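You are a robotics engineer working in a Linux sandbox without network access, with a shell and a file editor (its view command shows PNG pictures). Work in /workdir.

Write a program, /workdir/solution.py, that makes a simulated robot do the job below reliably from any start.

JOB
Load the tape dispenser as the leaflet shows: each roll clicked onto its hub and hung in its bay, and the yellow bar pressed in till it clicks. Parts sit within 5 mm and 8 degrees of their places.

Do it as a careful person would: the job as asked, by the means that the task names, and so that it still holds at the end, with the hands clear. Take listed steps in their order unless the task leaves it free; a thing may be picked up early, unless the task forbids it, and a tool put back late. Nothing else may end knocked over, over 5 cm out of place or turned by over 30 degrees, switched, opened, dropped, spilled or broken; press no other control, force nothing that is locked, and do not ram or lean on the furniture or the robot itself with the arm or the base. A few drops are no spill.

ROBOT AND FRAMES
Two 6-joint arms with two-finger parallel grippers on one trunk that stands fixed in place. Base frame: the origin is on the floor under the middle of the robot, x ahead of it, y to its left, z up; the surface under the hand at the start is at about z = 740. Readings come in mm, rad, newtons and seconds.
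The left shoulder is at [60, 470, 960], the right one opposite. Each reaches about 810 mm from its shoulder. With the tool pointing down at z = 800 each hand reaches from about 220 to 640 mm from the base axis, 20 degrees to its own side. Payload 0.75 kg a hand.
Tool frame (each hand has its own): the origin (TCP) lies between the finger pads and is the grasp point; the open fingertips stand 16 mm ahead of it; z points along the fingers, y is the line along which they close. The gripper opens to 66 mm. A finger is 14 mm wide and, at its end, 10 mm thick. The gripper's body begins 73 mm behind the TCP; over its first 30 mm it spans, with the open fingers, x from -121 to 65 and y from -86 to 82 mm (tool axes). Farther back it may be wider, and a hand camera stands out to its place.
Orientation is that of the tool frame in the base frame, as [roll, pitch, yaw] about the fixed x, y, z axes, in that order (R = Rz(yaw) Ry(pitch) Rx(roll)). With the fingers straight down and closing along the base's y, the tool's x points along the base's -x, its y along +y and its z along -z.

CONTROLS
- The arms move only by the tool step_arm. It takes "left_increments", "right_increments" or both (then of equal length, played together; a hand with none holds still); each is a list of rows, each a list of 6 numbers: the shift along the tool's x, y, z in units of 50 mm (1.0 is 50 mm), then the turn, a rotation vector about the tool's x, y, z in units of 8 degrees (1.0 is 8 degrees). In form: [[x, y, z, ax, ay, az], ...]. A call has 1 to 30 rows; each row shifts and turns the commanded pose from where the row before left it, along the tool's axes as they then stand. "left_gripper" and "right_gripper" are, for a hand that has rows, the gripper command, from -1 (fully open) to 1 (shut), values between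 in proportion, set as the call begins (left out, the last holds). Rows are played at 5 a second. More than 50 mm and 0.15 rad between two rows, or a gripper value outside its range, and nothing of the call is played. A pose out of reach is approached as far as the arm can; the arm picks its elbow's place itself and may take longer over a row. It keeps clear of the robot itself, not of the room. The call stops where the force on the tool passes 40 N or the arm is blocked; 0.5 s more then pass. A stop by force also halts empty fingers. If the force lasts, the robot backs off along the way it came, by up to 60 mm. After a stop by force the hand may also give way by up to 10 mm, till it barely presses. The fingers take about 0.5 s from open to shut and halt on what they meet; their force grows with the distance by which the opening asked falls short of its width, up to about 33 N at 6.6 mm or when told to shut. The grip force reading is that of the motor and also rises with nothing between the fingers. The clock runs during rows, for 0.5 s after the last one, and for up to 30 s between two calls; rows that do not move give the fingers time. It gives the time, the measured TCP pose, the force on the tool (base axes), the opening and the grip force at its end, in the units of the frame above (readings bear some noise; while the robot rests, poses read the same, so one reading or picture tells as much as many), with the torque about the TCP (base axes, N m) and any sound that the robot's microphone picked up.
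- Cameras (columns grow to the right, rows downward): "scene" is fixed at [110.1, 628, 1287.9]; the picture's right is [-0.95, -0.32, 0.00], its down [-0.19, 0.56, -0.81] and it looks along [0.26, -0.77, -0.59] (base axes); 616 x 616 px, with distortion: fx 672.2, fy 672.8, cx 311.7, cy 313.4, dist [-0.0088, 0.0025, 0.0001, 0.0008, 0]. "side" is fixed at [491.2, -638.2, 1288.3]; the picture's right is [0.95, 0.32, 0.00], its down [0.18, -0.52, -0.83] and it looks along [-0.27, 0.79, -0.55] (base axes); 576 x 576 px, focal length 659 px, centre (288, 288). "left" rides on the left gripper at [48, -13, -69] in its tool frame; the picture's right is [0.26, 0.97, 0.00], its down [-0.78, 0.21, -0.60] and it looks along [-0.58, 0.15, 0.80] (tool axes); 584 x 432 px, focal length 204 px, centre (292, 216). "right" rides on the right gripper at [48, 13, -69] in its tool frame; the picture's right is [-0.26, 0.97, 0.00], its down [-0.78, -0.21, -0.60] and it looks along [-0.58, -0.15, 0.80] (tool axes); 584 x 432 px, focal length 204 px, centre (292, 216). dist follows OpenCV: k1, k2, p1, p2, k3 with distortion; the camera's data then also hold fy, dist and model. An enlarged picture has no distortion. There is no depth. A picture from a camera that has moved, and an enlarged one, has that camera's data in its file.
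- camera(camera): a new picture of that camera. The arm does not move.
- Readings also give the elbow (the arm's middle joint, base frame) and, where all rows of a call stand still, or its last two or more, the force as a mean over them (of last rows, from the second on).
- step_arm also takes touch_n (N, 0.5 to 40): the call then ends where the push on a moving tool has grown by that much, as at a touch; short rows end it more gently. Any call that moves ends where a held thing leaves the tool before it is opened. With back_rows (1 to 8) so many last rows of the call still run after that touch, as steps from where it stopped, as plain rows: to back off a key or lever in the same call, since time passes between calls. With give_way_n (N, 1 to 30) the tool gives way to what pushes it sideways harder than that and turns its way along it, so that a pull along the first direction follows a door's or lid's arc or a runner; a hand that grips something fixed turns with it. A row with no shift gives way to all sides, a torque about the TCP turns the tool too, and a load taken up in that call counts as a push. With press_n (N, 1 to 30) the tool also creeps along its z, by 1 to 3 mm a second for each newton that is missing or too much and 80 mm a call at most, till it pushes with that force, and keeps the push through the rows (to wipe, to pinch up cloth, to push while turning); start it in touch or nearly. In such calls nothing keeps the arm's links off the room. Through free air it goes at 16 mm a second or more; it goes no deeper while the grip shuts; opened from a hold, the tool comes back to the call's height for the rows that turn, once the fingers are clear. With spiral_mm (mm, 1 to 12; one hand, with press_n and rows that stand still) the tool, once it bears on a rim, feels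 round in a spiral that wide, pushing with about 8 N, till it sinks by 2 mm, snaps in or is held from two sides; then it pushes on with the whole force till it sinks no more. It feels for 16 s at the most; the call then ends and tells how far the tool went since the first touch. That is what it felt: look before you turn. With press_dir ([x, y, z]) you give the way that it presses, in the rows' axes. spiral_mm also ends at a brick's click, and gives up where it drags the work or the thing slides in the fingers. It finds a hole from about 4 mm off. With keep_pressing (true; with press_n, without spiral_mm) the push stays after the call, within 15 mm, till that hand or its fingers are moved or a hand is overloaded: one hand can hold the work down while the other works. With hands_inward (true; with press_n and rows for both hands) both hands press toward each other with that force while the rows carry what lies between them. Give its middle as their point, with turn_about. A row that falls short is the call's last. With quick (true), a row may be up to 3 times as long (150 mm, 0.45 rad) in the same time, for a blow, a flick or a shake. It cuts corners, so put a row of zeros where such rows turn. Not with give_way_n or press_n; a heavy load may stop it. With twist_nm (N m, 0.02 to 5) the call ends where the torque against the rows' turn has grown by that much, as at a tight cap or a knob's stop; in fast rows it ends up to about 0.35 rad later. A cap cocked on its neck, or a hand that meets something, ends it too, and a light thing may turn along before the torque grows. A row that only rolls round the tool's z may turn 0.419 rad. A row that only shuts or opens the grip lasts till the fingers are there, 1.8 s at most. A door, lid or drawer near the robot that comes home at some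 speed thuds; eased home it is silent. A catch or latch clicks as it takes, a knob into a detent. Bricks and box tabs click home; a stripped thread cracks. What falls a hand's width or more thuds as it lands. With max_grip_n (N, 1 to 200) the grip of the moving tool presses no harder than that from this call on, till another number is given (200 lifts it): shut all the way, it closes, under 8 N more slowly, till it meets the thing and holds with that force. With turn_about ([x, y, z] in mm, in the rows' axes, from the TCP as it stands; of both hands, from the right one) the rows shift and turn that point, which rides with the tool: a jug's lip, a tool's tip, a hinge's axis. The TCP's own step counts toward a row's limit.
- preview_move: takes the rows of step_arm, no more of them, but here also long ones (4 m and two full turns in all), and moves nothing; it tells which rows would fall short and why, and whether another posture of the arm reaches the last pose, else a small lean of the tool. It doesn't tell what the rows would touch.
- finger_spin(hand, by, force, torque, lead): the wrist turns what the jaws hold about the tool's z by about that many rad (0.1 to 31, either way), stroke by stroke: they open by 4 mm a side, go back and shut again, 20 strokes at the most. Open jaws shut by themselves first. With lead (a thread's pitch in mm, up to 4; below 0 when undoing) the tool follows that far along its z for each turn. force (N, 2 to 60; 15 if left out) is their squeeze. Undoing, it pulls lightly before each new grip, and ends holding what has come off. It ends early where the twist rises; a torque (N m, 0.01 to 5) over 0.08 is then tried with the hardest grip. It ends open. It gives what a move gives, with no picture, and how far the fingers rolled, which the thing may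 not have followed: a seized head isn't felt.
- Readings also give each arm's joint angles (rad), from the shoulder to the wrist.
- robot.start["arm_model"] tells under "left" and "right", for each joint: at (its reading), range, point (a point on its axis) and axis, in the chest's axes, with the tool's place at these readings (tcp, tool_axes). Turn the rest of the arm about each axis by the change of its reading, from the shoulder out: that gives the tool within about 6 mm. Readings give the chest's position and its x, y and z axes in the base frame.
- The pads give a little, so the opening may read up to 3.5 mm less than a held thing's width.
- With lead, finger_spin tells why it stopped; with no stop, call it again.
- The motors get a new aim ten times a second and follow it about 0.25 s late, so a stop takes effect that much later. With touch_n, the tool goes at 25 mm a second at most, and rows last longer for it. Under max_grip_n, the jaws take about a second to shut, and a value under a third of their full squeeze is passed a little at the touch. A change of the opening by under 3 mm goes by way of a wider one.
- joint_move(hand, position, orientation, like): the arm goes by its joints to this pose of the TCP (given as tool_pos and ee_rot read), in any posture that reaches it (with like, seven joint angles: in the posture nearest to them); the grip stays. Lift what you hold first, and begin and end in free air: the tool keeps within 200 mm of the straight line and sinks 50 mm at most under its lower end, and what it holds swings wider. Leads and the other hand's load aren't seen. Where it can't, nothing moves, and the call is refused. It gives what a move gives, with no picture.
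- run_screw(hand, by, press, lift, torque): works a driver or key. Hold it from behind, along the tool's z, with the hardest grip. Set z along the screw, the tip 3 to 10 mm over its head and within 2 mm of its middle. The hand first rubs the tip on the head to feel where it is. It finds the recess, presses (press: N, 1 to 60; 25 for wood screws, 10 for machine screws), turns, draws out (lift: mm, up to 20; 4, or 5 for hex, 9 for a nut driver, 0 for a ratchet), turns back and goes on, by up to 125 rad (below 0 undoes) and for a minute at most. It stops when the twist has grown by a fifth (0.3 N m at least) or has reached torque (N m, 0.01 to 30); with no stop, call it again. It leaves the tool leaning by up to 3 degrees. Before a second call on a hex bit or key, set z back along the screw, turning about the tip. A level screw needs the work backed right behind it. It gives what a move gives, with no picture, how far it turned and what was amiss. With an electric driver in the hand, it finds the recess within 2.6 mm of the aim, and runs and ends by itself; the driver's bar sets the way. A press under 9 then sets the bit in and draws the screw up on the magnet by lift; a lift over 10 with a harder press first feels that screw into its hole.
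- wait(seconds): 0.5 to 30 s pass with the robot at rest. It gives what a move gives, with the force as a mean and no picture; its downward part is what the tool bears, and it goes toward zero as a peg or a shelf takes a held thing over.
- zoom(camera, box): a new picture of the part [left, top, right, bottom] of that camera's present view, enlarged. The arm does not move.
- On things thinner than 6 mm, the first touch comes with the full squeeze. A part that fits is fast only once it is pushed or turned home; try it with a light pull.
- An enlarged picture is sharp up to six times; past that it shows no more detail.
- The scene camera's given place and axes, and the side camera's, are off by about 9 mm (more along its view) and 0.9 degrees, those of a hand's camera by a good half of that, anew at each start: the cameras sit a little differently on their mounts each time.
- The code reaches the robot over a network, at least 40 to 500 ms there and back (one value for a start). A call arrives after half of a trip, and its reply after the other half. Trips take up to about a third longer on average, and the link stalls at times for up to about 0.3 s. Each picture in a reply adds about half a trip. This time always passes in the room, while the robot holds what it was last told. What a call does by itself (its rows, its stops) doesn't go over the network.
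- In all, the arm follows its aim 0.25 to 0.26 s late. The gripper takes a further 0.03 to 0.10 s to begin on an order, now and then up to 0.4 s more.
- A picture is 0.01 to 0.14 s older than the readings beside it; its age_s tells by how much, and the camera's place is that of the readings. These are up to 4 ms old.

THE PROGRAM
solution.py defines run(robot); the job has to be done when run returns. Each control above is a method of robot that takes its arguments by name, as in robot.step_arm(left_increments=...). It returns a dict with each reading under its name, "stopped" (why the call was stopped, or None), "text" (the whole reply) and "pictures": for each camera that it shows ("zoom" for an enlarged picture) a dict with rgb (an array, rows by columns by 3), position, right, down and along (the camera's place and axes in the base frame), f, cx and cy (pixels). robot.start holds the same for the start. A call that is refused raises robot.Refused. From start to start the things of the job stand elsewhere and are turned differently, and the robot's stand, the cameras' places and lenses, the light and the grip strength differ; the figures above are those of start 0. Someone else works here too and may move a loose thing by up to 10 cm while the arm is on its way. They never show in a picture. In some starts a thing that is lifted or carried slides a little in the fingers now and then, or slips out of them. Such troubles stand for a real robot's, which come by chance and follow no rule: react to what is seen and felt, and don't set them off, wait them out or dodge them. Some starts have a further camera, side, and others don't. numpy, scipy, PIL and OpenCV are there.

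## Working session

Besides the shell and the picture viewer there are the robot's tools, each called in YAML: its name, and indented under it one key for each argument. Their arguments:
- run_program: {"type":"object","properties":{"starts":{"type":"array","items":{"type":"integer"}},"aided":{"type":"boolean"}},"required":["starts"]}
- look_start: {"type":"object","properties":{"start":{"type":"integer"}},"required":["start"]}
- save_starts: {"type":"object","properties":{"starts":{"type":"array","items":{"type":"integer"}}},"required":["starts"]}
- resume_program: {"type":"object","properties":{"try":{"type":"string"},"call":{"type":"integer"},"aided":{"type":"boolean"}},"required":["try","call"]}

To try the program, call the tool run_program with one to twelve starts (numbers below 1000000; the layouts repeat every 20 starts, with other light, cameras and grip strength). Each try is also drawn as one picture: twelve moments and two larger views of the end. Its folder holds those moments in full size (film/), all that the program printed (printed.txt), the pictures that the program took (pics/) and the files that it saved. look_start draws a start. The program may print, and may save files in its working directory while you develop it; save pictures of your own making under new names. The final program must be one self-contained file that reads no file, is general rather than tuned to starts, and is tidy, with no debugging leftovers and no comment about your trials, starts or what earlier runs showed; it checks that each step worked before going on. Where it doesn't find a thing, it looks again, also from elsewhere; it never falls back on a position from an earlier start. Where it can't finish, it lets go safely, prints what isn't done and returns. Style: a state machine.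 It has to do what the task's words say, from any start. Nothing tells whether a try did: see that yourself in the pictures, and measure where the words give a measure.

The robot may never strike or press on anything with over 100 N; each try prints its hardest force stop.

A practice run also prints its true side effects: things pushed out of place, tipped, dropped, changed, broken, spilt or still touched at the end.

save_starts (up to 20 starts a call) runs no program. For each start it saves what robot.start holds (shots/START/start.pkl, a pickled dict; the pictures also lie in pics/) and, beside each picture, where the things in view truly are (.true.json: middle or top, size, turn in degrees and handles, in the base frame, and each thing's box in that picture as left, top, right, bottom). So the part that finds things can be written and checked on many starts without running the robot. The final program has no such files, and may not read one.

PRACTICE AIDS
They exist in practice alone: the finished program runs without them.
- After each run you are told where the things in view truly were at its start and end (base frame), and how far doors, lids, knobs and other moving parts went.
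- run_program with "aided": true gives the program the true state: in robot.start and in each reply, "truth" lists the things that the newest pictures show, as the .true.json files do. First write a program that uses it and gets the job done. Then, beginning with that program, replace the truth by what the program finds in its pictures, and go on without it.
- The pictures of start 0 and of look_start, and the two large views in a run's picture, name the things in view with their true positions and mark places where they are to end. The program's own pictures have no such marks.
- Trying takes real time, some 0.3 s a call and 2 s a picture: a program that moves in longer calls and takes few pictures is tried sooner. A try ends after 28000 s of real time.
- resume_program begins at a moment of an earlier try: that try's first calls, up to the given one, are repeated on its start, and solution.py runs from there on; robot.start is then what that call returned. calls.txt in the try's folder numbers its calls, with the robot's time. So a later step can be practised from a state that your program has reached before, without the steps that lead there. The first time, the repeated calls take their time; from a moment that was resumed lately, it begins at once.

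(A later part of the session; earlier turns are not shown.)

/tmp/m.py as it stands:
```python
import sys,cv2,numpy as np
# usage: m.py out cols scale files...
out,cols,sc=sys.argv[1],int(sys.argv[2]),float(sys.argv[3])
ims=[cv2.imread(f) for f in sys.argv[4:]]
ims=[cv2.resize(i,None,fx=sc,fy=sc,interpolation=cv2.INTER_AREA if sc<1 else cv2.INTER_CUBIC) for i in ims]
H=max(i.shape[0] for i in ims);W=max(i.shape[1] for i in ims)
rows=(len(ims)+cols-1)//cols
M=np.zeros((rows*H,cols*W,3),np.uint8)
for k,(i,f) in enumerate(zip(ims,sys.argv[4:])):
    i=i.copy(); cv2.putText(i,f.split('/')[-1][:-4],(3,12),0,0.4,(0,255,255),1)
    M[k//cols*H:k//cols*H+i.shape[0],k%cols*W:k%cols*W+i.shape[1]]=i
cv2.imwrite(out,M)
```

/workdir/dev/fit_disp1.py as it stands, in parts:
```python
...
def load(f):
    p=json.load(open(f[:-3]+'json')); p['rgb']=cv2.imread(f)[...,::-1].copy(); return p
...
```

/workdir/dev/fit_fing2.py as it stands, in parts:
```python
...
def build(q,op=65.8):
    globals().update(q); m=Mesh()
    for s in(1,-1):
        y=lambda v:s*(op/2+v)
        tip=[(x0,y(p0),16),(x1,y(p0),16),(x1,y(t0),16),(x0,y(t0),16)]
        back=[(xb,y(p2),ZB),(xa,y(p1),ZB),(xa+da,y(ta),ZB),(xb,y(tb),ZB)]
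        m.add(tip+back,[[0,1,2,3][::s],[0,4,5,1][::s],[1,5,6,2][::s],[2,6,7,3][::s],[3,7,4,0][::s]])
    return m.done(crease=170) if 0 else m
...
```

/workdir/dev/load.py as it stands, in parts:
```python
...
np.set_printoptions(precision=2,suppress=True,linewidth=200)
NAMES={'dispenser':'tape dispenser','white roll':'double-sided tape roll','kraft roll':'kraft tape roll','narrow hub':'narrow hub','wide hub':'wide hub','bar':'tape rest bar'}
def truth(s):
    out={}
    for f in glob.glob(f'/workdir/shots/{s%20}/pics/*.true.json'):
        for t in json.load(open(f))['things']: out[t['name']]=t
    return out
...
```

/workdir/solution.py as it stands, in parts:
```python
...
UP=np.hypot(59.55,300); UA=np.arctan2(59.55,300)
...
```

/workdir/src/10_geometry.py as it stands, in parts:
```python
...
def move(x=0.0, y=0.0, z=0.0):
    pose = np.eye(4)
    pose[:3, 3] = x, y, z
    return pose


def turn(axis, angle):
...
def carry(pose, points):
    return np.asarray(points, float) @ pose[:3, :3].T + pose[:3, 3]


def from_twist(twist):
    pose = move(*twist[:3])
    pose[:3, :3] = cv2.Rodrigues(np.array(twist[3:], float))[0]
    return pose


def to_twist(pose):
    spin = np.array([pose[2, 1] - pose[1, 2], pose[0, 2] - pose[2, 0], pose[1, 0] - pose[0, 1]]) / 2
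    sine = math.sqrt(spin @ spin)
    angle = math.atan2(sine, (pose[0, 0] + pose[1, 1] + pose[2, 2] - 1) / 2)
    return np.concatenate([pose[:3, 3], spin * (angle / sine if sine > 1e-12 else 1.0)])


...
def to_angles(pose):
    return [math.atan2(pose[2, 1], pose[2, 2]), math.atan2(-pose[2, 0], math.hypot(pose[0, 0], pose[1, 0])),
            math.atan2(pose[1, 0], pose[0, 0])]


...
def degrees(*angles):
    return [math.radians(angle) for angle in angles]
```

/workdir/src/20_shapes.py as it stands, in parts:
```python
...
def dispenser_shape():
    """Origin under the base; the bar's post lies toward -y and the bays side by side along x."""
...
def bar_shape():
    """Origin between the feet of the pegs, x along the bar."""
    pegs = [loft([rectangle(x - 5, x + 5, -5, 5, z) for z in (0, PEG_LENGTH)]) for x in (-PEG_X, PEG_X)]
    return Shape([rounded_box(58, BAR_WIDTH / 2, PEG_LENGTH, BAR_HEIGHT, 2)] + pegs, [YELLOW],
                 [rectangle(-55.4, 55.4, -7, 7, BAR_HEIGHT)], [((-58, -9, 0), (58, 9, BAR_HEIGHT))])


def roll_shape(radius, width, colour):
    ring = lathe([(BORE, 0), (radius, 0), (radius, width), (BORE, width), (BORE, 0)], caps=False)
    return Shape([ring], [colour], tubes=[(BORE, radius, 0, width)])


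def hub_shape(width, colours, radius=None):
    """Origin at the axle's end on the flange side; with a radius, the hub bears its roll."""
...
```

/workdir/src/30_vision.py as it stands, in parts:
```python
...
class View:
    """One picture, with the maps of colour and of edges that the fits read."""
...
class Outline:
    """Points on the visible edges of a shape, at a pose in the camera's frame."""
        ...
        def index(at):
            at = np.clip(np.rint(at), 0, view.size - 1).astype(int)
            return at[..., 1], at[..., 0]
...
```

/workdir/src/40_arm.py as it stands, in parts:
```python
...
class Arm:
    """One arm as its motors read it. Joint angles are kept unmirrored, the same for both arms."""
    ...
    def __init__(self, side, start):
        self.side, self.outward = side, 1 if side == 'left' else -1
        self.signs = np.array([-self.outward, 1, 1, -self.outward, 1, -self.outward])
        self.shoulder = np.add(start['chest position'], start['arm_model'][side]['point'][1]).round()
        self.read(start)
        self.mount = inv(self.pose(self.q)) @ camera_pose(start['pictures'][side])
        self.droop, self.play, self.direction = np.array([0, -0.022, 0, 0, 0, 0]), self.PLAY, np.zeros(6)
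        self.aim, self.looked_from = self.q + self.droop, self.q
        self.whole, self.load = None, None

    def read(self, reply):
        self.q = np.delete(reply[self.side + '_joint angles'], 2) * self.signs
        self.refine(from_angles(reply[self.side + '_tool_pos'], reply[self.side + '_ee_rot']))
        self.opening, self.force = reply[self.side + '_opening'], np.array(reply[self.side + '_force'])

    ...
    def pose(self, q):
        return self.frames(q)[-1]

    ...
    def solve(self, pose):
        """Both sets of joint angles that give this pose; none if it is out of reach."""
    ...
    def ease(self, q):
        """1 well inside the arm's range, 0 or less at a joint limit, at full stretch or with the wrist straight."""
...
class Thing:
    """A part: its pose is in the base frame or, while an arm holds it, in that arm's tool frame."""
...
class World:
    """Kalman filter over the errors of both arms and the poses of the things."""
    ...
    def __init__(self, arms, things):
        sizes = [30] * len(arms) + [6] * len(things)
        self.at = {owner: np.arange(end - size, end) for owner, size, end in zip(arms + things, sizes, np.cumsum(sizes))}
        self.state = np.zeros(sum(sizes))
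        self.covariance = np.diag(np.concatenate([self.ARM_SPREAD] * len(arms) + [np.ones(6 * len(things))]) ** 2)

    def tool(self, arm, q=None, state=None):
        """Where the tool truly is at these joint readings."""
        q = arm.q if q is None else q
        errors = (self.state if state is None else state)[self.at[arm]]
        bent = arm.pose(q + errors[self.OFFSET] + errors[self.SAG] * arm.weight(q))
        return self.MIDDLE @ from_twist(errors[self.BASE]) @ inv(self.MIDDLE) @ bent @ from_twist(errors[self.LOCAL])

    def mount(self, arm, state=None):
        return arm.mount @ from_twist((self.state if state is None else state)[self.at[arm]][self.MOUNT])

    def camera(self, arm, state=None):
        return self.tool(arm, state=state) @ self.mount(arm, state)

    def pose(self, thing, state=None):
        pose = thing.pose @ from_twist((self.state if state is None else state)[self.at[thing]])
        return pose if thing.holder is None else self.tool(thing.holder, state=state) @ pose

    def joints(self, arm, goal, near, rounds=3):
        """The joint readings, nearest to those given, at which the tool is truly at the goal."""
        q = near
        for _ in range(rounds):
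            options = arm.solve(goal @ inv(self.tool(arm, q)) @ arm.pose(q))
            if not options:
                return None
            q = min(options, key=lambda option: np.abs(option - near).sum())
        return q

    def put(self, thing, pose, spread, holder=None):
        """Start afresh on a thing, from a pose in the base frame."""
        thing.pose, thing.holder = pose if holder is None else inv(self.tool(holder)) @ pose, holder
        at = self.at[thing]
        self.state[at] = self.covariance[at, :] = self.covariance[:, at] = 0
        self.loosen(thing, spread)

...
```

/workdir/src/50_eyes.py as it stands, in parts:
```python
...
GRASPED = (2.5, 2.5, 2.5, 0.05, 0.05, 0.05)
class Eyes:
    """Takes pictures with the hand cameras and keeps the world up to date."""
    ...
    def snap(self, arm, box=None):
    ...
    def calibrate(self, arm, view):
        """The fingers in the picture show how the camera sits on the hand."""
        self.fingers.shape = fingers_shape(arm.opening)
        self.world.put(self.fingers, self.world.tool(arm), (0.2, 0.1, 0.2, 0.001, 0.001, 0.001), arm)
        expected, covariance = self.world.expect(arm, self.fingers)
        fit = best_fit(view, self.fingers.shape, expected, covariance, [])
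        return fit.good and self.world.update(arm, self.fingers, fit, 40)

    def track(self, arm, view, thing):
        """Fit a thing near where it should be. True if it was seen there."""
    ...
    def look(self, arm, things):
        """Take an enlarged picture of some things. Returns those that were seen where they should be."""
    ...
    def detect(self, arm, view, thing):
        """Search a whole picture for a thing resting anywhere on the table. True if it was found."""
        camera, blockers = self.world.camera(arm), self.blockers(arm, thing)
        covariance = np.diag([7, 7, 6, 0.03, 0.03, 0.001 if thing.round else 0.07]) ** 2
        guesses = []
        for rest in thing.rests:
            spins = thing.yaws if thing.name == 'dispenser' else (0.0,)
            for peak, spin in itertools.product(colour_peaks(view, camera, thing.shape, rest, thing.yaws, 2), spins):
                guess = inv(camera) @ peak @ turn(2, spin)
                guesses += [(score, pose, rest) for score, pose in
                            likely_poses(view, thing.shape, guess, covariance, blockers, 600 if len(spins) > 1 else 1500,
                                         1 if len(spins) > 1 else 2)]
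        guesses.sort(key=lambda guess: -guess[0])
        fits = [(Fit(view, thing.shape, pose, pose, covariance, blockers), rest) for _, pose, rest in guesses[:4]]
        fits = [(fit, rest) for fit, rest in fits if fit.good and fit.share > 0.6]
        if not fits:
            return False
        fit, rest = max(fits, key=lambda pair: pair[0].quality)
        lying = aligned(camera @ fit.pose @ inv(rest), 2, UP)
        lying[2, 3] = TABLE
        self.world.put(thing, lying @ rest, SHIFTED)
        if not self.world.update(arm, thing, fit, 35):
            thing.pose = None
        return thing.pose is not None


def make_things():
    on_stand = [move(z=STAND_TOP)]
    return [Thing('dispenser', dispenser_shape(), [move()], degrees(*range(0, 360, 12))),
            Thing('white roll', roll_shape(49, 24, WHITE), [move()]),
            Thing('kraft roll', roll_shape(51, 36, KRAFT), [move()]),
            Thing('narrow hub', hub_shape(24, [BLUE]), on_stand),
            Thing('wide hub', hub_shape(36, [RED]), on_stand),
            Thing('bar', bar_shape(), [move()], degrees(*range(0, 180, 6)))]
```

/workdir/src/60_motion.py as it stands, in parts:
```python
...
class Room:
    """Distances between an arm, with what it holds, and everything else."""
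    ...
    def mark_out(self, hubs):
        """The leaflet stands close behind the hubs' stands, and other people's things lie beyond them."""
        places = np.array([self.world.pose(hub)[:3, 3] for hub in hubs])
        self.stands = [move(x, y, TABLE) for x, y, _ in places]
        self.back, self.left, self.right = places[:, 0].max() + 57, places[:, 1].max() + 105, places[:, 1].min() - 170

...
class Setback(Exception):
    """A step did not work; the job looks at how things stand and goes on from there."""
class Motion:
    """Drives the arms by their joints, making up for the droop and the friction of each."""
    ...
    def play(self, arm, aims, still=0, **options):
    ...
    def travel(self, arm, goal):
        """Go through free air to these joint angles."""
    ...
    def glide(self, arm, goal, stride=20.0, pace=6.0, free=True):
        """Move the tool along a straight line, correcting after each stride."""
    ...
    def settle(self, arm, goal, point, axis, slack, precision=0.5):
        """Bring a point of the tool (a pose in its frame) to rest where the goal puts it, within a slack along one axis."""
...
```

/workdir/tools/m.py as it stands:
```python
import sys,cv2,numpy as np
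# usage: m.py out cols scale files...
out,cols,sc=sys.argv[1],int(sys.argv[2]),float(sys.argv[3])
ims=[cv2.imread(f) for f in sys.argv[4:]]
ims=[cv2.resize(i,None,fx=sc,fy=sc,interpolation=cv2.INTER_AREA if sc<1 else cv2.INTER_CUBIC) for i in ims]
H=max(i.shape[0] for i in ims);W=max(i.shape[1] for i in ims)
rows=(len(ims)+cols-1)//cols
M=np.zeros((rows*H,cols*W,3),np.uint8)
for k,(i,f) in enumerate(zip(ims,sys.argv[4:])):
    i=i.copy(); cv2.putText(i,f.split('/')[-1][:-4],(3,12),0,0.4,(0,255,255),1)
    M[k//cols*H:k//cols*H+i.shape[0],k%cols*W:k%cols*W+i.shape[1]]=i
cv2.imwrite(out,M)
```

```bash
cd /workdir; cat > src/70_plans.py <<'E'
# ---------------------------------------------------------------- choosing grips and poses

STAND_OFF = 70.0
FLIPS = (0.0, math.pi)


def pinch(lean, flip, inset=0.0):
    """A tool from above, closing along y and leaning about y; the origin lies on the pads, inset from the tips."""
    return turn(1, lean) @ turn(2, flip) @ DOWN @ inv(TIP) @ move(z=inset)


def shifted(pose, direction, distance):
    return move(*(np.asarray(direction) * distance)) @ pose


def choose(options):
    """The best of (cost, judge) pairs, where judge() gives (merit of at most 1, plan) or None."""
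    best, plan = -math.inf, None
    for cost, judge in sorted(options, key=lambda option: option[0]):
        if 1 - cost <= best:
            break
        verdict = judge()
        if verdict and verdict[0] - cost > best:
            best, plan = verdict[0] - cost, verdict[1]
    return None if plan is None else (best, plan)


class Bay:
    """A roll, its hub and the place where the two hang; side is +1 where the flange faces the dispenser's -x."""

    def __init__(self, label, hub_label, radius, width, colours, x, side):
        self.radius, self.width, self.x, self.side = radius, width, x, side
        self.top, self.middle = FLANGE_HIGH + width, FLANGE_HIGH + width / 2
        self.roll = Thing(label + ' roll', roll_shape(radius, width, colours[0]), [move()])
        self.hub = Thing(hub_label + ' hub', hub_shape(width, colours[1:]), [move(z=STAND_TOP)])
        self.reel = Thing(label + ' reel', hub_shape(width, colours, radius), [move(z=STAND_TOP)])
        self.stand, self.hung = None, False

    def seat(self, lean=0.0):
        """The hung reel in the dispenser's frame, its x axis leaning from the vertical about the axle."""
        return (move(self.x, SEAT_Y, SEAT_Z) @ turn(0, lean) @ turn(1, self.side * math.pi / 2)
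                @ turn(2, math.pi * (self.side > 0)) @ move(z=-self.middle))

    def wall_grip(self, lean, flip):
        return move((BORE + self.radius) / 2, 0, self.width - 5) @ turn(2, math.pi / 2) @ pinch(lean, flip, 5)

    def axle_grip(self, lean, flip):
        return move(z=self.top + 7 + 2 * abs(math.sin(lean))) @ pinch(lean, flip, 5)

    def rim_grip(self, flip):
        return move(36, 0, self.middle - 0.5) @ turn(1, -math.pi / 2) @ turn(2, flip + math.pi / 2) @ inv(TIP)


class Planner:
    """Finds poses that an arm reaches with ease and with room to spare."""

    def __init__(self, world, room, arms, parked):
        self.world, self.room, self.arms, self.parked = world, room, arms, parked

    def other(self, arm):
        return self.arms[1 - self.arms.index(arm)]

    def checker(self, arm, opening, **options):
        return self.room.checker(arm, opening, other_at=self.parked[self.other(arm)], **options)

    def judge(self, arm, gap, pose, back=UP, depth=STAND_OFF):
        """Merit of a pose that is approached against a direction, and the joint angles where the approach begins."""
        best = None
        for rough in arm.solve(pose):
            q = self.world.joints(arm, pose, rough, 1) if arm.ease(rough) > -0.3 else None
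            if q is None or arm.ease(q) <= 0:
                continue
            start = self.world.joints(arm, shifted(pose, back, depth), q, 1)
            if start is None or arm.ease(start) <= 0 or np.abs(start - q).max() > 0.7:
                continue
            merit = min(arm.ease(q), arm.ease(start), gap(q) / 18)
            if merit > 0:
                merit = math.sqrt(merit) - 0.04 * abs(q[3]) - 0.02 * abs(q[5])
                best = max(best or (-9, None), (merit, start), key=lambda verdict: verdict[0])
        return best

    def best(self, arm, gap, options):
        """Among (cost, pose, label) options: the merit, and the label and the start of the approach."""
        def judge(pose, label):
            verdict = self.judge(arm, gap, pose)
            return verdict and (verdict[0], (label, verdict[1]))
        return choose((cost, lambda pose=pose, label=label: judge(pose, label)) for cost, pose, label in options)


E
cat > src/80_job.py <<'E'
# ---------------------------------------------------------------- the job

class Job:
    """The state machine. Each state is a method that returns the name of the next state."""

    def __init__(self, robot):
        self.robot = robot
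        self.arms = [Arm(side, robot.start) for side in ('left', 'right')]
        self.dispenser = Thing('dispenser', dispenser_shape(), [move()], degrees(*range(0, 360, 12)))
        self.bar = Thing('bar', bar_shape(), [move()], degrees(*range(0, 180, 6)))
        self.bays = [Bay('white', 'narrow', 49, 24, (WHITE, BLUE), -36.5, 1), Bay('kraft', 'wide', 51, 36, (KRAFT, RED), 30.5, -1)]
        self.things = [self.dispenser, self.bar] + [thing for bay in self.bays for thing in (bay.roll, bay.hub, bay.reel)]
        fingers = Thing('fingers', None, [], FLIPS)
        self.world = World(self.arms, self.things + [fingers])
        self.eyes = Eyes(robot, self.world, self.arms, self.things, fingers)
        self.room = Room(self.world, self.arms, self.things)
        self.motion = Motion(robot, self.world, self.room, self.arms)
        self.parked = {arm: arm.solve(move(340, 400 * arm.outward, 1080) @ DOWN)[0] for arm in self.arms}
        self.planner = Planner(self.world, self.room, self.arms, self.parked)
        self.bar_home, self.bay, self.arm, self.state = False, None, None, 'survey'

    def run(self):
        while self.state:
            self.state = getattr(self, self.state)()

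    # ------------------------------------------------------------ small steps

    def park(self, arm):
        if np.abs(arm.q - self.parked[arm]).max() > 0.15:
            self.motion.travel(arm, self.parked[arm])

    def overview(self, arm, things, x=330, y=60, pitch=0.0):
        """Search the table for things from high above."""
        self.park(self.planner.other(arm))
        self.motion.grip(arm, 66) if arm.opening < 60 and arm.load is None else None
        self.motion.travel(arm, arm.solve(move(x, y, 1080) @ turn(1, -pitch) @ DOWN)[0])
        view = self.eyes.snap(arm)
        for thing in self.things:
            if thing.pose is not None:
                self.eyes.track(arm, view, thing)
        for thing in things:
            if thing.pose is None:
                self.eyes.detect(arm, view, thing)

    def close_in(self, arm, goal, things, back=UP, stops=(25.0,), point=TIP):
        """From the stand-off, move toward goal() in stages, looking at the things before each."""
        for distance in stops:
            seen = self.eyes.look(arm, things)
            if len(seen) < len(things):
                raise Setback('%s not seen' % ', '.join(thing.name for thing in things if thing not in seen))
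            self.motion.glide(arm, shifted(goal(), back, distance))
            self.motion.settle(arm, shifted(goal(), back, distance), point, back, 4.0, 0.7)

    def pick(self, arm, thing, grip, start, width, back=UP, settled=None):
        """Grasp a thing; grip is the tool's pose in the thing's frame, settled the same once the fingers have shut."""
        def goal():
            return self.world.pose(thing) @ grip
        self.motion.grip(arm, width + 18)
        self.motion.travel(arm, start)
        self.close_in(arm, goal, [thing], back, (40.0, 20.0))
        self.motion.glide(arm, shifted(goal(), back, 2), 9.0)
        self.motion.settle(arm, goal(), TIP, back, 1.0, 0.8)
        self.motion.grip(arm, 0)
        if not width - 6 < arm.opening < width + 3:
            raise Setback('the %s is not between the fingers' % thing.name)
        self.world.put(thing, self.world.tool(arm) @ inv(grip if settled is None else settled), GRASPED, arm)
        arm.load = thing

    def back_off(self, arm, distance, back=UP):
        self.motion.glide(arm, shifted(self.world.tool(arm), back, distance), 25.0, 10.0)

    def release(self, arm, spread=GRASPED):
        thing, arm.load = arm.load, None
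        self.world.put(thing, self.world.pose(thing), spread)
        self.motion.grip(arm, arm.opening + 14)

    # ------------------------------------------------------------ states

    def survey(self):
        loose = [self.dispenser] + [bay.roll for bay in self.bays] + [bay.hub for bay in self.bays] + [self.bar]
        for arm in self.arms:
            self.eyes.calibrate(arm, self.eyes.view(arm, self.robot.start['pictures'][arm.side]))
        for arm in self.arms[::-1]:
            y = self.world.pose(self.dispenser)[1, 3] if self.dispenser.pose is not None else 60
            self.overview(arm, loose[:3], 330, 0.5 * y + 40 * arm.outward, 0.05)
            self.overview(arm, loose, 400, 0.5 * y + 40 * arm.outward, 0.15)
        self.room.mark_out([bay.hub for bay in self.bays])
        return 'pick_bar'

    def bar_seats(self):
        return [self.world.pose(self.dispenser) @ move(0, POST_Y, POST_TOP - PEG_LENGTH) @ turn(2, flip) for flip in FLIPS]

    def pick_bar(self):
        planner, bar = self.planner, self.bar

        def grip(lean, flip, tilt=0.0):
            return move(z=17 + 3 * abs(math.sin(lean))) @ turn(0, tilt) @ pinch(lean, flip, 4)

        def judge(arm, lean, flip):
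            setting = planner.best(arm, setting_gap[arm], [(0, seat @ grip(lean, flip), None) for seat in self.bar_seats()])
            picking = setting and planner.best(arm, picking_gap[arm], [
                (abs(tilt), self.world.pose(bar) @ grip(lean, flip, tilt), tilt) for tilt in degrees(*range(-24, 25, 4))])
            return picking and (min(picking[0], setting[0]), (arm, lean, flip, *picking[1]))
        picking_gap = {arm: planner.checker(arm, BAR_WIDTH + 18, touching=[bar]) for arm in self.arms}
        setting_gap = {arm: planner.checker(arm, BAR_WIDTH, touching=[bar, self.dispenser]) for arm in self.arms}
        plan = choose((0.6 * abs(lean), lambda option=(arm, lean, flip): judge(*option))
                      for arm in self.arms for lean in degrees(*range(-42, 43, 7)) for flip in FLIPS)
        if plan is None:
            raise Setback('no way to grasp the bar')
        self.arm, lean, flip, tilt, start = plan[1]
        self.note = plan
        self.park(planner.other(self.arm))
        self.pick(self.arm, bar, grip(lean, flip, tilt), start, BAR_WIDTH, settled=grip(lean, flip))
        self.back_off(self.arm, 60)
        return 'set_bar'

    def set_bar(self):
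        arm, bar = self.arm, self.bar
        self.eyes.look(arm, [bar])
        gap = self.planner.checker(arm, BAR_WIDTH, touching=[self.dispenser])
        plan = self.planner.best(arm, gap, [(0, seat @ inv(self.world.in_hand(bar)), k) for k, seat in enumerate(self.bar_seats())])
        if plan is None:
            raise Setback('no way to set the bar')
        k, start = plan[1]

        def goal():
            return self.bar_seats()[k] @ inv(self.world.in_hand(bar))
        self.motion.travel(arm, start)
        self.close_in(arm, goal, [self.dispenser, bar], UP, (35.0, 18.0, 14.0), self.world.in_hand(bar))
        self.motion.settle(arm, shifted(goal(), UP, 13), self.world.in_hand(bar), UP, 2.0, 0.4)
        self.motion.glide(arm, shifted(goal(), UP, 2), 4.0, 3.0, free=False)
        return 'press_bar'


E
cat > src/90_run.py <<'E'
def run(robot):
    Job(robot).run()
E
python - <<'E'
s=open('/workdir/src/50_eyes.py').read()
s=s[:s.index('def make_things')]
open('/workdir/src/50_eyes.py','w').write(s)
s=open('/workdir/src/40_arm.py').read()
s=s.replace('''    def joints(self, arm, goal''','''    def in_hand(self, thing):
        return thing.pose @ from_twist(self.state[self.at[thing]])

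    def joints(self, arm, goal''')
open('/workdir/src/40_arm.py','w').write(s)
E
cat > dev/dbg.py <<'E'

# ======== development hooks ========
import pickle, time, traceback, base64, zlib, io, os
np.set_printoptions(precision=1, suppress=True, linewidth=200)
LOG = []; OUT = open('log.txt', 'w'); D6 = np.array([1, 1, 1, 57.3, 57.3, 57.3])
def say(*a, loud=False):
    print(PROXY.n, *a, file=OUT, flush=True)
    if loud: print(PROXY.n, *a)
class Proxy:
    def __init__(s): s.n = 0; s.truth = {}; s.pic = None
    def bind(s, robot): s.robot = robot; s.start = robot.start; s.Refused = robot.Refused
    def __getattr__(s, name):
        f = getattr(s.robot, name)
        def call(**kw):
            s.n += 1
            r = f(**kw)
            for t in r.get('truth') or []: s.truth[t['name']] = t
            if r.get('pictures'): s.pic = list(r['pictures'].values())[0]
            extra = [l for l in r['text'].split('\n') if not l.startswith(('time', 'left', 'right', 'chest', 'truth')) and name not in ('camera', 'zoom')]
            if r['stopped'] or extra: say('  !', name, r['stopped'], extra)
            LOG.append(('call', s.n, name, kw, {k: v for k, v in r.items() if k not in ('pictures', 'truth')}))
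            return r
        return call
PROXY = Proxy()
def wrap(cls, name):
    def deco(f):
        old = getattr(cls, name)
        setattr(cls, name, lambda self, *a, **k: f(old, self, *a, **k))
    return deco
CUR = {}
def paint(view, shape, Z, bl, col):
    if CUR.get('view') is not view:
        CUR['view'] = view; CUR['im'] = np.clip(view.rgb[..., ::-1], 0, 255).astype(np.uint8).copy()
    for u in Outline(view, shape, Z, bl, 500).pixels: cv2.circle(CUR['im'], tuple(np.round(u * 16).astype(int)), 8, col, -1, cv2.LINE_AA, 4)
    os.makedirs('ov', exist_ok=True); cv2.imwrite('ov/%03d.jpg' % PROXY.n, CUR['im'], [1, 92])
_best = best_fit
def best_fit(view, shape, expected, cov, bl):
    f = _best(view, shape, expected, cov, bl); CUR['fit'] = (f, expected, cov, bl); return f
@wrap(Eyes, 'track')
def _(old, s, arm, view, thing):
    s.world.surprise = -1; CUR['fit'] = None; ok = old(s, arm, view, thing)
    if CUR['fit'] is None: say('  track', arm.side[0], thing.name, 'no fit'); return ok
    f, ex, cov, bl = CUR['fit']
    say('  track', arm.side[0], thing.name, ok, 'e%.2f c%.2f sh%.2f su%.0f' % (getattr(f, 'edge', 0), getattr(f, 'colour', 0), f.share, s.world.surprise), to_twist(inv(ex) @ f.pose) * D6, 'sd', np.sqrt(np.diag(f.covariance)) * D6 if hasattr(f, 'covariance') else '')
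    paint(view, thing.shape, f.pose, bl, (0, 255, 255) if ok else (255, 0, 255))
    LOG.append(('fit', PROXY.n, arm.side, thing.name, ex, cov, f.pose, ok, arm.opening, inv(s.world.mount(arm)), [Z for _, Z in bl]))
    return ok
@wrap(Eyes, 'detect')
def _(old, s, arm, view, thing, *a, **k):
    s.world.surprise = -1; ok = old(s, arm, view, thing, *a, **k)
    say('  detect', arm.side[0], thing.name, ok, 'su%.0f' % s.world.surprise, to_twist(s.world.pose(thing)) * D6 if ok else '')
    if ok: paint(view, thing.shape, inv(s.world.camera(arm)) @ s.world.pose(thing), [], (0, 255, 0))
    return ok
@wrap(Motion, 'nudge')
def _(old, s, arm, change, *a, **k):
    q0 = arm.q
    try: return old(s, arm, change, *a, **k)
    finally: say('    nudge', arm.side[0], change * 1e3, 'miss', (arm.q - q0 - change) * 1e3, arm.gap(arm.pose(q0 + change), arm.pose(arm.q))[:3], 'F', arm.force)
@wrap(Motion, 'settle')
def _(old, s, arm, goal, point, *a, **k):
    n = PROXY.n; r = old(s, arm, goal, point, *a, **k)
    say('   settle', arm.side[0], PROXY.n - n, 'calls', arm.gap(goal @ point, s.world.tool(arm) @ point) * D6, 'droop', arm.droop * 1e3, 'play', arm.play * 1e3); return r
@wrap(Motion, 'travel')
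def _(old, s, arm, goal, *a, **k):
    n = PROXY.n; r = old(s, arm, goal, *a, **k)
    say('   travel', arm.side[0], PROXY.n - n, 'calls', np.round(goal, 2).tolist(), 'miss', (arm.q - goal) * 1e3, 'tool', s.world.tool(arm)[:3, 3]); return r
@wrap(Motion, 'grip')
def _(old, s, arm, opening, *a, **k):
    r = old(s, arm, opening, *a, **k); say('   grip', arm.side[0], round(opening, 1), '->', arm.opening); return r
class Pk(pickle.Pickler):
    def persistent_id(s, o):
        if o is PROXY: return 'robot'
        if isinstance(o, type) and o.__name__ in ('Job', 'Arm', 'Thing', 'World', 'Eyes', 'Room', 'Motion', 'Planner', 'Bay', 'Shape', 'View', 'Fit'): return o.__name__
class Upk(pickle.Unpickler):
    def persistent_load(s, k): return PROXY if k == 'robot' else globals()[k]
def _view_state(v): return {k: x for k, x in v.__dict__.items() if k in ('f', 'centre', 'size', 'mat')}
View.__getstate__ = _view_state
def checkpoint(job):
    b = io.BytesIO(); Pk(b).dump((PROXY.n, job)); os.makedirs('ck', exist_ok=True)
    open('ck/%03d_%s.pkl' % (PROXY.n, job.state), 'wb').write(zlib.compress(b.getvalue()))
NAMES = {'dispenser': 'tape dispenser', 'white roll': 'double-sided tape roll', 'kraft roll': 'kraft tape roll', 'narrow hub': 'narrow hub', 'wide hub': 'wide hub', 'bar': 'tape rest bar', 'white reel': 'narrow hub', 'kraft reel': 'wide hub'}
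def report(job):
    for t in job.things:
        tr = PROXY.truth.get(NAMES[t.name])
        if t.pose is not None:
            T = job.world.pose(t); say('  is', t.name, t.holder and t.holder.side, carry(T, t.shape.middle), np.degrees(to_angles(T)), 'truth', tr and (tr['centre'], tr.get('yaw'), tr.get('tilt')))
def hook_state(name):
    @wrap(Job, name)
    def _(old, s):
        checkpoint(s); t = time.process_time(); say('STATE', name, loud=LOUD)
        try: return old(s)
        except Setback as e: say('SETBACK', name, e, loud=True); raise
        finally: say('  cpu %.0f' % (time.process_time() - t), getattr(s, 'note', '') or ''); s.note = None; report(s)
RESUME = None; LOUD = False
def patch(job): pass
def run(robot):
    PROXY.bind(robot)
    for name in STATES:
        if hasattr(Job, name): hook_state(name)
    try:
        if RESUME:
            PROXY.n, job = Upk(io.BytesIO(zlib.decompress(base64.b64decode(RESUME)))).load()
        else: job = Job(PROXY)
        patch(job); job.run()
    except Exception: say(traceback.format_exc(), loud=True)
    finally: pickle.dump(LOG, open('log.pkl', 'wb'))
STATES = 'survey review pick_bar set_bar press_bar pick_roll set_roll press_roll lift_reel hand_over hang_reel finish'.split()
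E
cat > tools/build.py <<'E'
import sys,glob,base64
# usage: build.py final | dev [extra.py] [checkpoint.pkl]
src=''.join(open(f).read() for f in sorted(glob.glob('/workdir/src/*.py')))
if sys.argv[1]=='dev':
    src+=open('/workdir/dev/dbg.py').read()
    for a in sys.argv[2:]:
        src+=open(a).read() if a.endswith('.py') else '\nRESUME = %r\n'%base64.b64encode(open(a,'rb').read())
open('/workdir/solution.py','w').write(src); compile(src,'solution.py','exec')
E
cat > dev/x1.py <<'E'
def press_bar(s):
    arm=s.arm; w=s.world
    s.eyes.look(arm,[s.dispenser,s.bar]); say('bar in seat',[to_twist(inv(T)@w.pose(s.bar))*D6 for T in s.bar_seats()])
    for n in(5,10,15,20,28):
        d=(-UP@w.tool(arm)[:3,:3]).tolist()
        s.motion.play(arm,[],8,press_n=n,press_dir=d)
        say('press',n,w.tool(arm)[:3,3],arm.force,s.motion.clicks)
        s.eyes.look(arm,[s.dispenser,s.bar]); say('bar in seat',min([to_twist(inv(T)@w.pose(s.bar))*D6 for T in s.bar_seats()],key=lambda t:abs(t[5])+abs(t[0])))
        if s.motion.clicks: break
    s.release(arm); s.back_off(arm,50); s.eyes.look(arm,[s.dispenser,s.bar])
Job.press_bar=press_bar
E
python tools/build.py dev dev/x1.py
```

```text
(no output)
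```

run_program:
  starts: [0]
  aided: true

```text
start 0: the program ran to its end; ended at 4 s after 1 calls; force stops 0; side effects: none; picture: runs/008_start0/film.png
truly, at the start (base frame, mm): tape dispenser middle [373.0, 8.0, 785.0], turned -85.0 degrees; narrow hub middle [465.0, 150.0, 793.0], turned -90.0 degrees; wide hub middle [465.0, -130.0, 799.0], turned -90.0 degrees; double-sided tape roll middle [328.0, 180.0, 752.0], turned -80.0 degrees; kraft tape roll middle [331.0, -156.0, 758.0], turned -79.0 degrees; tape rest bar middle [500.0, 13.0, 753.0], turned -89.0 degrees; kraft snack box right lid corner flap middle [386.0, -322.0, 743.0], turned to -0.0 degrees (shut 90.0, open 0.0); kraft snack box lid lip middle [295.0, -322.0, 744.0], turned to 12.0 degrees (shut 90.0, open 0.0); leaflet middle [621.0, 10.0, 873.0], turned -90.0 degrees; kraft snack box right lid tongue middle [387.0, -358.0, 744.0], turned to -0.0 degrees (shut 36.0, open 0.0); strawberry drink middle [312.0, 279.0, 782.0], turned -20.0 degrees; mango drink middle [382.0, 279.0, 782.0], turned -20.0 degrees; kraft snack box right lid skirt middle [385.0, -395.0, 743.0], turned to 12.0 degrees (shut 90.0, open 0.0); kraft snack box left lid corner flap middle [204.0, -322.0, 743.0], turned to -0.0 degrees (shut 90.0, open 0.0); kraft snack box lid middle [295.0, -395.0, 740.0], turned to -0.0 degrees (shut 90.0, open 0.0); kraft snack box left lid tongue middle [203.0, -358.0, 744.0], turned to -0.0 degrees (shut 36.0, open 0.0)
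truly, at the end (base frame, mm): tape dispenser middle [373.0, 8.0, 785.0], turned -85.0 degrees; narrow hub middle [465.0, 150.0, 793.0], turned -90.0 degrees; wide hub middle [465.0, -130.0, 799.0], turned -90.0 degrees; double-sided tape roll middle [328.0, 180.0, 752.0], turned -80.0 degrees; kraft tape roll middle [331.0, -156.0, 758.0], turned -79.0 degrees; tape rest bar middle [500.0, 13.0, 753.0], turned -89.0 degrees; strawberry drink middle [312.0, 415.0, 782.0], turned -90.0 degrees; mango drink middle [382.0, 415.0, 782.0], turned -55.0 degrees; mango drink middle [312.0, 347.0, 782.0], turned -90.0 degrees; strawberry drink middle [382.0, 347.0, 782.0], turned -55.0 degrees; kraft snack box right lid corner flap middle [386.0, -322.0, 743.0], turned to -0.0 degrees (shut 90.0, open 0.0); kraft snack box lid lip middle [295.0, -322.0, 744.0], turned to 12.0 degrees (shut 90.0, open 0.0); strawberry drink middle [452.0, 415.0, 782.0], turned 15.0 degrees; strawberry drink middle [312.0, 279.0, 782.0], turned -20.0 degrees; kraft snack box right lid tongue middle [387.0, -358.0, 744.0], turned to -0.0 degrees (shut 36.0, open 0.0); mango drink middle [452.0, 347.0, 782.0], turned 15.0 degrees
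truly, parts that move: kraft snack box right lid corner flap turns from 90 (shut) to 0 (open) degrees: -0 at the start, -0 to -0 on the way, -0 at the end; kraft snack box lid lip turns from 90 (shut) to 0 (open) degrees: 12 at the start, 12 to 12 on the way, 12 at the end; kraft snack box right lid tongue turns from 36 (shut) to 0 (open) degrees: -0 at the start, -0 to -0 on the way, -0 at the end; kraft snack box right lid skirt turns from 90 (shut) to 0 (open) degrees: 12 at the start, 12 to 12 on the way, 12 at the end; kraft snack box left lid corner flap turns from 90 (shut) to 0 (open) degrees: -0 at the start, -0 to -0 on the way, -0 at the end; kraft snack box lid turns from 90 (shut) to 0 (open) degrees: -0 at the start, -0 to -0 on the way, -0 at the end; kraft snack box left lid tongue turns from 36 (shut) to 0 (open) degrees: -0 at the start, -0 to -0 on the way, -0 at the end
1 Traceback (most recent call last):
  File "solution.py", line 1265, in run
    patch(job); job.run()
                ~~~~~~~^^
  File "solution.py", line 1049, in run
    self.state = getattr(self, self.state)()
                 ~~~~~~~~~~~~~~~~~~~~~~~~~^^
  File "solution.py", line 1189, in <lambda>
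    setattr(cls, name, lambda self, *a, **k: f(old, self, *a, **k))
                                             ~^^^^^^^^^^^^^^^^^^^^
  File "solution.py", line 1252, in _
    try: return old(s)
                ~~~^^^
  File "solution.py", line 1110, in survey
    self.overview(arm, loose[:3], 330, 0.5 * y + 40 * arm.outward, 0.05)
    ~~~~~~~~~~~~~^^^^^^^^^^^^^^^^^^^^^^^^^^^^^^^^^^^^^^^^^^^^^^^^^^^^^^^
  File "solution.py", line 1061, in overview
    self.motion.travel(arm, arm.solve(move(x, y, 1080) @ turn(1, -pitch) @ DOWN)[0])
                            ~~~~~~~~~~~~~~~~~~~~~~~~~~~~~~~~~~~~~~~~~~~~~~~~~~~~^^^
IndexError: list index out of range
```

```bash
cd /workdir; wc -l src/*; python - <<'E'
s=open('/workdir/src/70_plans.py').read()
s=s.replace('''    def best(self, arm, gap, options):''','''    def viewpoint(self, arm, target, distance, yaws=(0.0,)):
        """Merit and joint angles for a steep view of a point, in the part of the picture that the fingers leave free."""
        heading = math.atan2(*(target - arm.shoulder)[1::-1])
        eye = move(0.16 * distance - arm.mount[0, 3], 0, -arm.mount[2, 3] - distance)
        return self.best(arm, self.checker(arm, arm.opening), [
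            (0.7 * lean + 0.1 * abs(yaw), move(*target) @ turn(2, heading) @ turn(1, -lean) @ turn(2, yaw - heading) @ DOWN @ eye, None)
            for lean in degrees(*range(0, 60, 7)) for yaw in yaws], 0.0)

    def best(self, arm, gap, options, depth=STAND_OFF):''').replace("verdict = self.judge(arm, gap, pose)","verdict = self.judge(arm, gap, pose, UP, depth)")
open('/workdir/src/70_plans.py','w').write(s)
s=open('/workdir/src/80_job.py').read()
s=s.replace('def overview(self, arm, things, x=330, y=60, pitch=0.0):','def overview(self, arm, things, x, y):')
s=s.replace("""        self.motion.travel(arm, arm.solve(move(x, y, 1080) @ turn(1, -pitch) @ DOWN)[0])
""","""        plan = self.planner.viewpoint(arm, np.array([x, y, TABLE]), 370)
        self.motion.travel(arm, plan[1][1])
""").replace("""            self.overview(arm, loose[:3], 330, 0.5 * y + 40 * arm.outward, 0.05)
            self.overview(arm, loose, 400, 0.5 * y + 40 * arm.outward, 0.15)
""","""            self.overview(arm, loose[:3], 380, y + 60 * arm.outward)
            self.overview(arm, loose, 520, y + 60 * arm.outward)
""")
open('/workdir/src/80_job.py','w').write(s)
E
python tools/build.py dev dev/x1.py
```

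```text
   86 src/10_geometry.py
  154 src/20_shapes.py
  191 src/30_vision.py
  208 src/40_arm.py
   97 src/50_eyes.py
  200 src/60_motion.py
   89 src/70_plans.py
  134 src/80_job.py
    2 src/90_run.py
 1161 total
```

run_program:
  starts: [0]
  aided: true

```text
start 0: the program ran to its end; ended at 29 s after 10 calls; force stops 0; side effects: none; picture: runs/009_start0/film.png
truly, at the start (base frame, mm): tape dispenser middle [373.0, 8.0, 785.0], turned -85.0 degrees; narrow hub middle [465.0, 150.0, 793.0], turned -90.0 degrees; wide hub middle [465.0, -130.0, 799.0], turned -90.0 degrees; double-sided tape roll middle [328.0, 180.0, 752.0], turned -80.0 degrees; kraft tape roll middle [331.0, -156.0, 758.0], turned -79.0 degrees; tape rest bar middle [500.0, 13.0, 753.0], turned -89.0 degrees; kraft snack box right lid corner flap middle [386.0, -322.0, 743.0], turned to -0.0 degrees (shut 90.0, open 0.0); kraft snack box lid lip middle [295.0, -322.0, 744.0], turned to 12.0 degrees (shut 90.0, open 0.0); leaflet middle [621.0, 10.0, 873.0], turned -90.0 degrees; kraft snack box right lid tongue middle [387.0, -358.0, 744.0], turned to -0.0 degrees (shut 36.0, open 0.0); strawberry drink middle [312.0, 279.0, 782.0], turned -20.0 degrees; mango drink middle [382.0, 279.0, 782.0], turned -20.0 degrees; kraft snack box right lid skirt middle [385.0, -395.0, 743.0], turned to 12.0 degrees (shut 90.0, open 0.0); kraft snack box left lid corner flap middle [204.0, -322.0, 743.0], turned to -0.0 degrees (shut 90.0, open 0.0); kraft snack box lid middle [295.0, -395.0, 740.0], turned to -0.0 degrees (shut 90.0, open 0.0); kraft snack box left lid tongue middle [203.0, -358.0, 744.0], turned to -0.0 degrees (shut 36.0, open 0.0)
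truly, at the end (base frame, mm): tape dispenser middle [373.0, 8.0, 785.0], turned -85.0 degrees; narrow hub middle [465.0, 150.0, 793.0], turned -90.0 degrees; wide hub middle [465.0, -130.0, 799.0], turned -90.0 degrees; double-sided tape roll middle [328.0, 180.0, 752.0], turned -80.0 degrees; kraft tape roll middle [331.0, -156.0, 758.0], turned -79.0 degrees; tape rest bar middle [500.0, 13.0, 753.0], turned -89.0 degrees; leaflet middle [621.0, 10.0, 873.0], turned -90.0 degrees; mango drink middle [382.0, 279.0, 782.0], turned -20.0 degrees; strawberry drink middle [312.0, 279.0, 782.0], turned -20.0 degrees; mango drink middle [452.0, 347.0, 782.0], turned 15.0 degrees; kraft snack box right lid skirt middle [385.0, -395.0, 743.0], turned to 12.0 degrees (shut 90.0, open 0.0); kraft snack box lid middle [295.0, -395.0, 740.0], turned to -0.0 degrees (shut 90.0, open 0.0); kraft snack box right lid tongue middle [387.0, -358.0, 744.0], turned to -0.0 degrees (shut 36.0, open 0.0); strawberry drink middle [382.0, 347.0, 782.0], turned -55.0 degrees; kraft snack box lid lip middle [295.0, -322.0, 744.0], turned to 12.0 degrees (shut 90.0, open 0.0); kraft snack box right lid corner flap middle [386.0, -322.0, 743.0], turned to -0.0 degrees (shut 90.0, open 0.0)
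truly, parts that move: kraft snack box right lid corner flap turns from 90 (shut) to 0 (open) degrees: -0 at the start, -0 to -0 on the way, -0 at the end; kraft snack box lid lip turns from 90 (shut) to 0 (open) degrees: 12 at the start, 12 to 12 on the way, 12 at the end; kraft snack box right lid tongue turns from 36 (shut) to 0 (open) degrees: -0 at the start, -0 to -0 on the way, -0 at the end; kraft snack box right lid skirt turns from 90 (shut) to 0 (open) degrees: 12 at the start, 12 to 12 on the way, 12 at the end; kraft snack box left lid corner flap turns from 90 (shut) to 0 (open) degrees: -0 at the start, -0 to -0 on the way, -0 at the end; kraft snack box lid turns from 90 (shut) to 0 (open) degrees: -0 at the start, -0 to -0 on the way, -0 at the end; kraft snack box left lid tongue turns from 36 (shut) to 0 (open) degrees: -0 at the start, -0 to -0 on the way, -0 at the end; kraft snack box back wall turns from 90 (shut) to 0 (open) degrees: -0 at the start, -0 to -0 on the way, -0 at the end
10 SETBACK pick_bar no way to grasp the bar
10 Traceback (most recent call last):
  File "solution.py", line 1274, in run
    patch(job); job.run()
                ~~~~~~~^^
  File "solution.py", line 1057, in run
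    self.state = getattr(self, self.state)()
                 ~~~~~~~~~~~~~~~~~~~~~~~~~^^
  File "solution.py", line 1198, in <lambda>
    setattr(cls, name, lambda self, *a, **k: f(old, self, *a, **k))
                                             ~^^^^^^^^^^^^^^^^^^^^
  File "solution.py", line 1261, in _
    try: return old(s)
                ~~~^^^
  File "solution.py", line 1143, in pick_bar
    raise Setback('no way to grasp the bar')
<run_path>.Setback: no way to grasp the bar
```

```bash
cd /workdir; cat runs/009_start0/log.txt | grep -v '^ \|Traceback'| cut -c1-170; python tools/m.py /tmp/z.png 2 1 runs/009_start0/ov/*.jpg
```

```text
0 STATE survey
1    travel l 1 calls [-0.24, -0.23, 1.76, -0.0, 1.62, -0.24] miss [  0.2 -15.3   4.1  -2.5  -5.9  -1.5] tool [ 338.5  399.9 1083.2]
2    travel r 1 calls [0.99, 0.54, 0.86, -0.0, 1.61, 0.99] miss [ 4.7 -0.   9.7 -3.  12.9 -1.6] tool [ 344.5  -32.6 1034.1]
3   detect r dispenser True su1 [370.9   8.8 740.   -0.    0.  -87.1]
3   detect r white roll True su14 [331.7 181.3 740.    0.1   0.   -0. ]
3   detect r kraft roll True su2 [ 323.2 -155.4  740.    -0.    -0.    -0. ]
4    travel r 1 calls [0.81, 0.4, 1.21, 0.02, 1.16, 0.81] miss [ -9.6   2.5  -5.9   6.1 -11.8   5.4] tool [ 439.3  -76.9 1019.5]
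5   track r dispenser True e0.74 c0.70 sh0.21 su3 [-4.6  1.2  2.4 -0.4  0.2  0.1] sd [0.4 0.5 1.3 0.3 0.2 0.2]
5   track r white roll False e0.00 c0.00 sh0.00 su-1 [0. 0. 0. 0. 0. 0.] sd 
5   track r kraft roll False e0.87 c0.94 sh0.07 su-1 [-0.7  0.5  0.3 -0.   0.2 -0.1] sd [ 0.6  4.4 11.7  4.   0.9  3.9]
5   detect r narrow hub True su7 [466.  143.9 765.    0.   -0.    0.1]
5   detect r wide hub True su19 [ 459.9 -136.5  765.1   -0.    -0.    -0.1]
5   detect r bar True su9 [494.7   3.5 740.   -0.   -0.   89.7]
6    travel r 1 calls [0.24, -0.23, 1.76, 0.0, 1.62, 0.24] miss [  5.4 -19.4   3.3  -6.1  -1.9  -1.5] tool [ 334.8 -408.5 1075.2]
7    travel l 1 calls [-0.93, 0.32, 1.21, 0.0, 1.48, -0.93] miss [-5.8 11.9  8.1  4.   6.4  5. ] tool [ 343.9   90.1 1029.5]
8   track l dispenser True e0.80 c0.82 sh1.00 su2 [-19.6   9.4  -4.9   1.1   1.8   0. ] sd [0.2 0.2 0.5 0.2 0.2 0.1]
8   track l bar True e0.84 c0.37 sh0.78 su8 [ 1.6 -1.1  1.2 -0.2  0.   0.2] sd [2.2 5.6 9.7 3.2 5.5 3.3]
8   track l white roll True e0.83 c0.75 sh1.00 su4 [ 0.3 -0.2 -0.2  0.2 -0.1 -0. ] sd [0.3 0.5 1.3 0.9 0.9 4.4]
8   track l narrow hub True e0.74 c0.92 sh1.00 su3 [-0.4  0.4  1.5  0.2 -0.2 -0. ] sd [1.2 0.7 1.6 1.  1.  7.4]
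8   track l kraft roll True e0.85 c0.66 sh0.80 su3 [-0.9 -0.7  1.2 -0.3  0.1 -0. ] sd [0.3 1.  1.3 0.4 0.5 4.2]
8   track l wide hub True e0.73 c0.90 sh0.55 su1 [-0.7 -0.   0.1  0.  -0.  -0. ] sd [1.1 2.  2.8 0.9 0.9 8. ]
9    travel l 1 calls [-0.74, 0.45, 1.05, 0.04, 1.41, -0.74] miss [16.7  2.3 -1.3 -1.   4.3 -5.2] tool [ 460.4  115.9 1029. ]
10   track l dispenser False e0.80 c0.70 sh0.16 su-1 [ 1.2 -1.2 -0.8 -0.5  0.1  0.1] sd [0.7 0.4 2.  0.5 0.4 0.3]
10   track l bar True e0.84 c0.40 sh1.00 su4 [ 0.1 -1.3 -0.1 -0.2 -0.   0.4] sd [2.2 1.4 5.  1.9 3.4 1. ]
10   track l white roll False e0.84 c0.90 sh0.07 su-1 [-1.7 -0.2  0.4 -0.   0.2  0.1] sd [ 1.7  6.  28.   6.5  1.2  6.5]
10   track l narrow hub True e0.78 c0.96 sh1.00 su4 [-1.5  0.1  0.8  0.1 -0.   0.1] sd [0.3 0.3 0.8 0.5 0.5 3.4]
10   track l kraft roll False e0.00 c0.00 sh0.00 su-1 [0. 0. 0. 0. 0. 0.] sd 
10   track l wide hub True e0.76 c0.87 sh0.57 su6 [-1.2 -1.3  0.5 -0.3  0.2 -0. ] sd [0.7 1.1 1.2 0.4 0.5 5.3]
10   cpu 18 
10   is dispenser None [369.6   2.5 784.9] [ -0.1  -0.  -85.6] truth ([373.0, 8.0, 785.0], -85.0, 0)
10   is bar None [494.7   6.6 753. ] [-0.  -0.  90.3] truth ([500.0, 13.0, 753.0], -89.0, 0)
10   is white roll None [327.  175.9 752. ] [ 0.1  0.  -0. ] truth ([328.0, 180.0, 752.0], -80.0, 0)
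10   is narrow hub None [464.  143.1 793. ] [ 0.1 -0.   0.1] truth ([465.0, 150.0, 793.0], -90.0, 0)
10   is kraft roll None [ 326.3 -159.9  758. ] [-0.  0. -0.] truth ([331.0, -156.0, 758.0], -79.0, 0)
10   is wide hub None [ 460.  -134.8  799.1] [-0.1 -0.  -0.1] truth ([465.0, -130.0, 799.0], -90.0, 0)
10 STATE pick_bar
10 SETBACK pick_bar no way to grasp the bar
10   cpu 2 
10   is dispenser None [369.6   2.5 784.9] [ -0.1  -0.  -85.6] truth ([373.0, 8.0, 785.0], -85.0, 0)
10   is bar None [494.7   6.6 753. ] [-0.  -0.  90.3] truth ([500.0, 13.0, 753.0], -89.0, 0)
10   is white roll None [327.  175.9 752. ] [ 0.1  0.  -0. ] truth ([328.0, 180.0, 752.0], -80.0, 0)
10   is narrow hub None [464.  143.1 793. ] [ 0.1 -0.   0.1] truth ([465.0, 150.0, 793.0], -90.0, 0)
10   is kraft roll None [ 326.3 -159.9  758. ] [-0.  0. -0.] truth ([331.0, -156.0, 758.0], -79.0, 0)
10   is wide hub None [ 460.  -134.8  799.1] [-0.1 -0.  -0.1] truth ([465.0, -130.0, 799.0], -90.0, 0)
<run_path>.Setback: no way to grasp the bar
```

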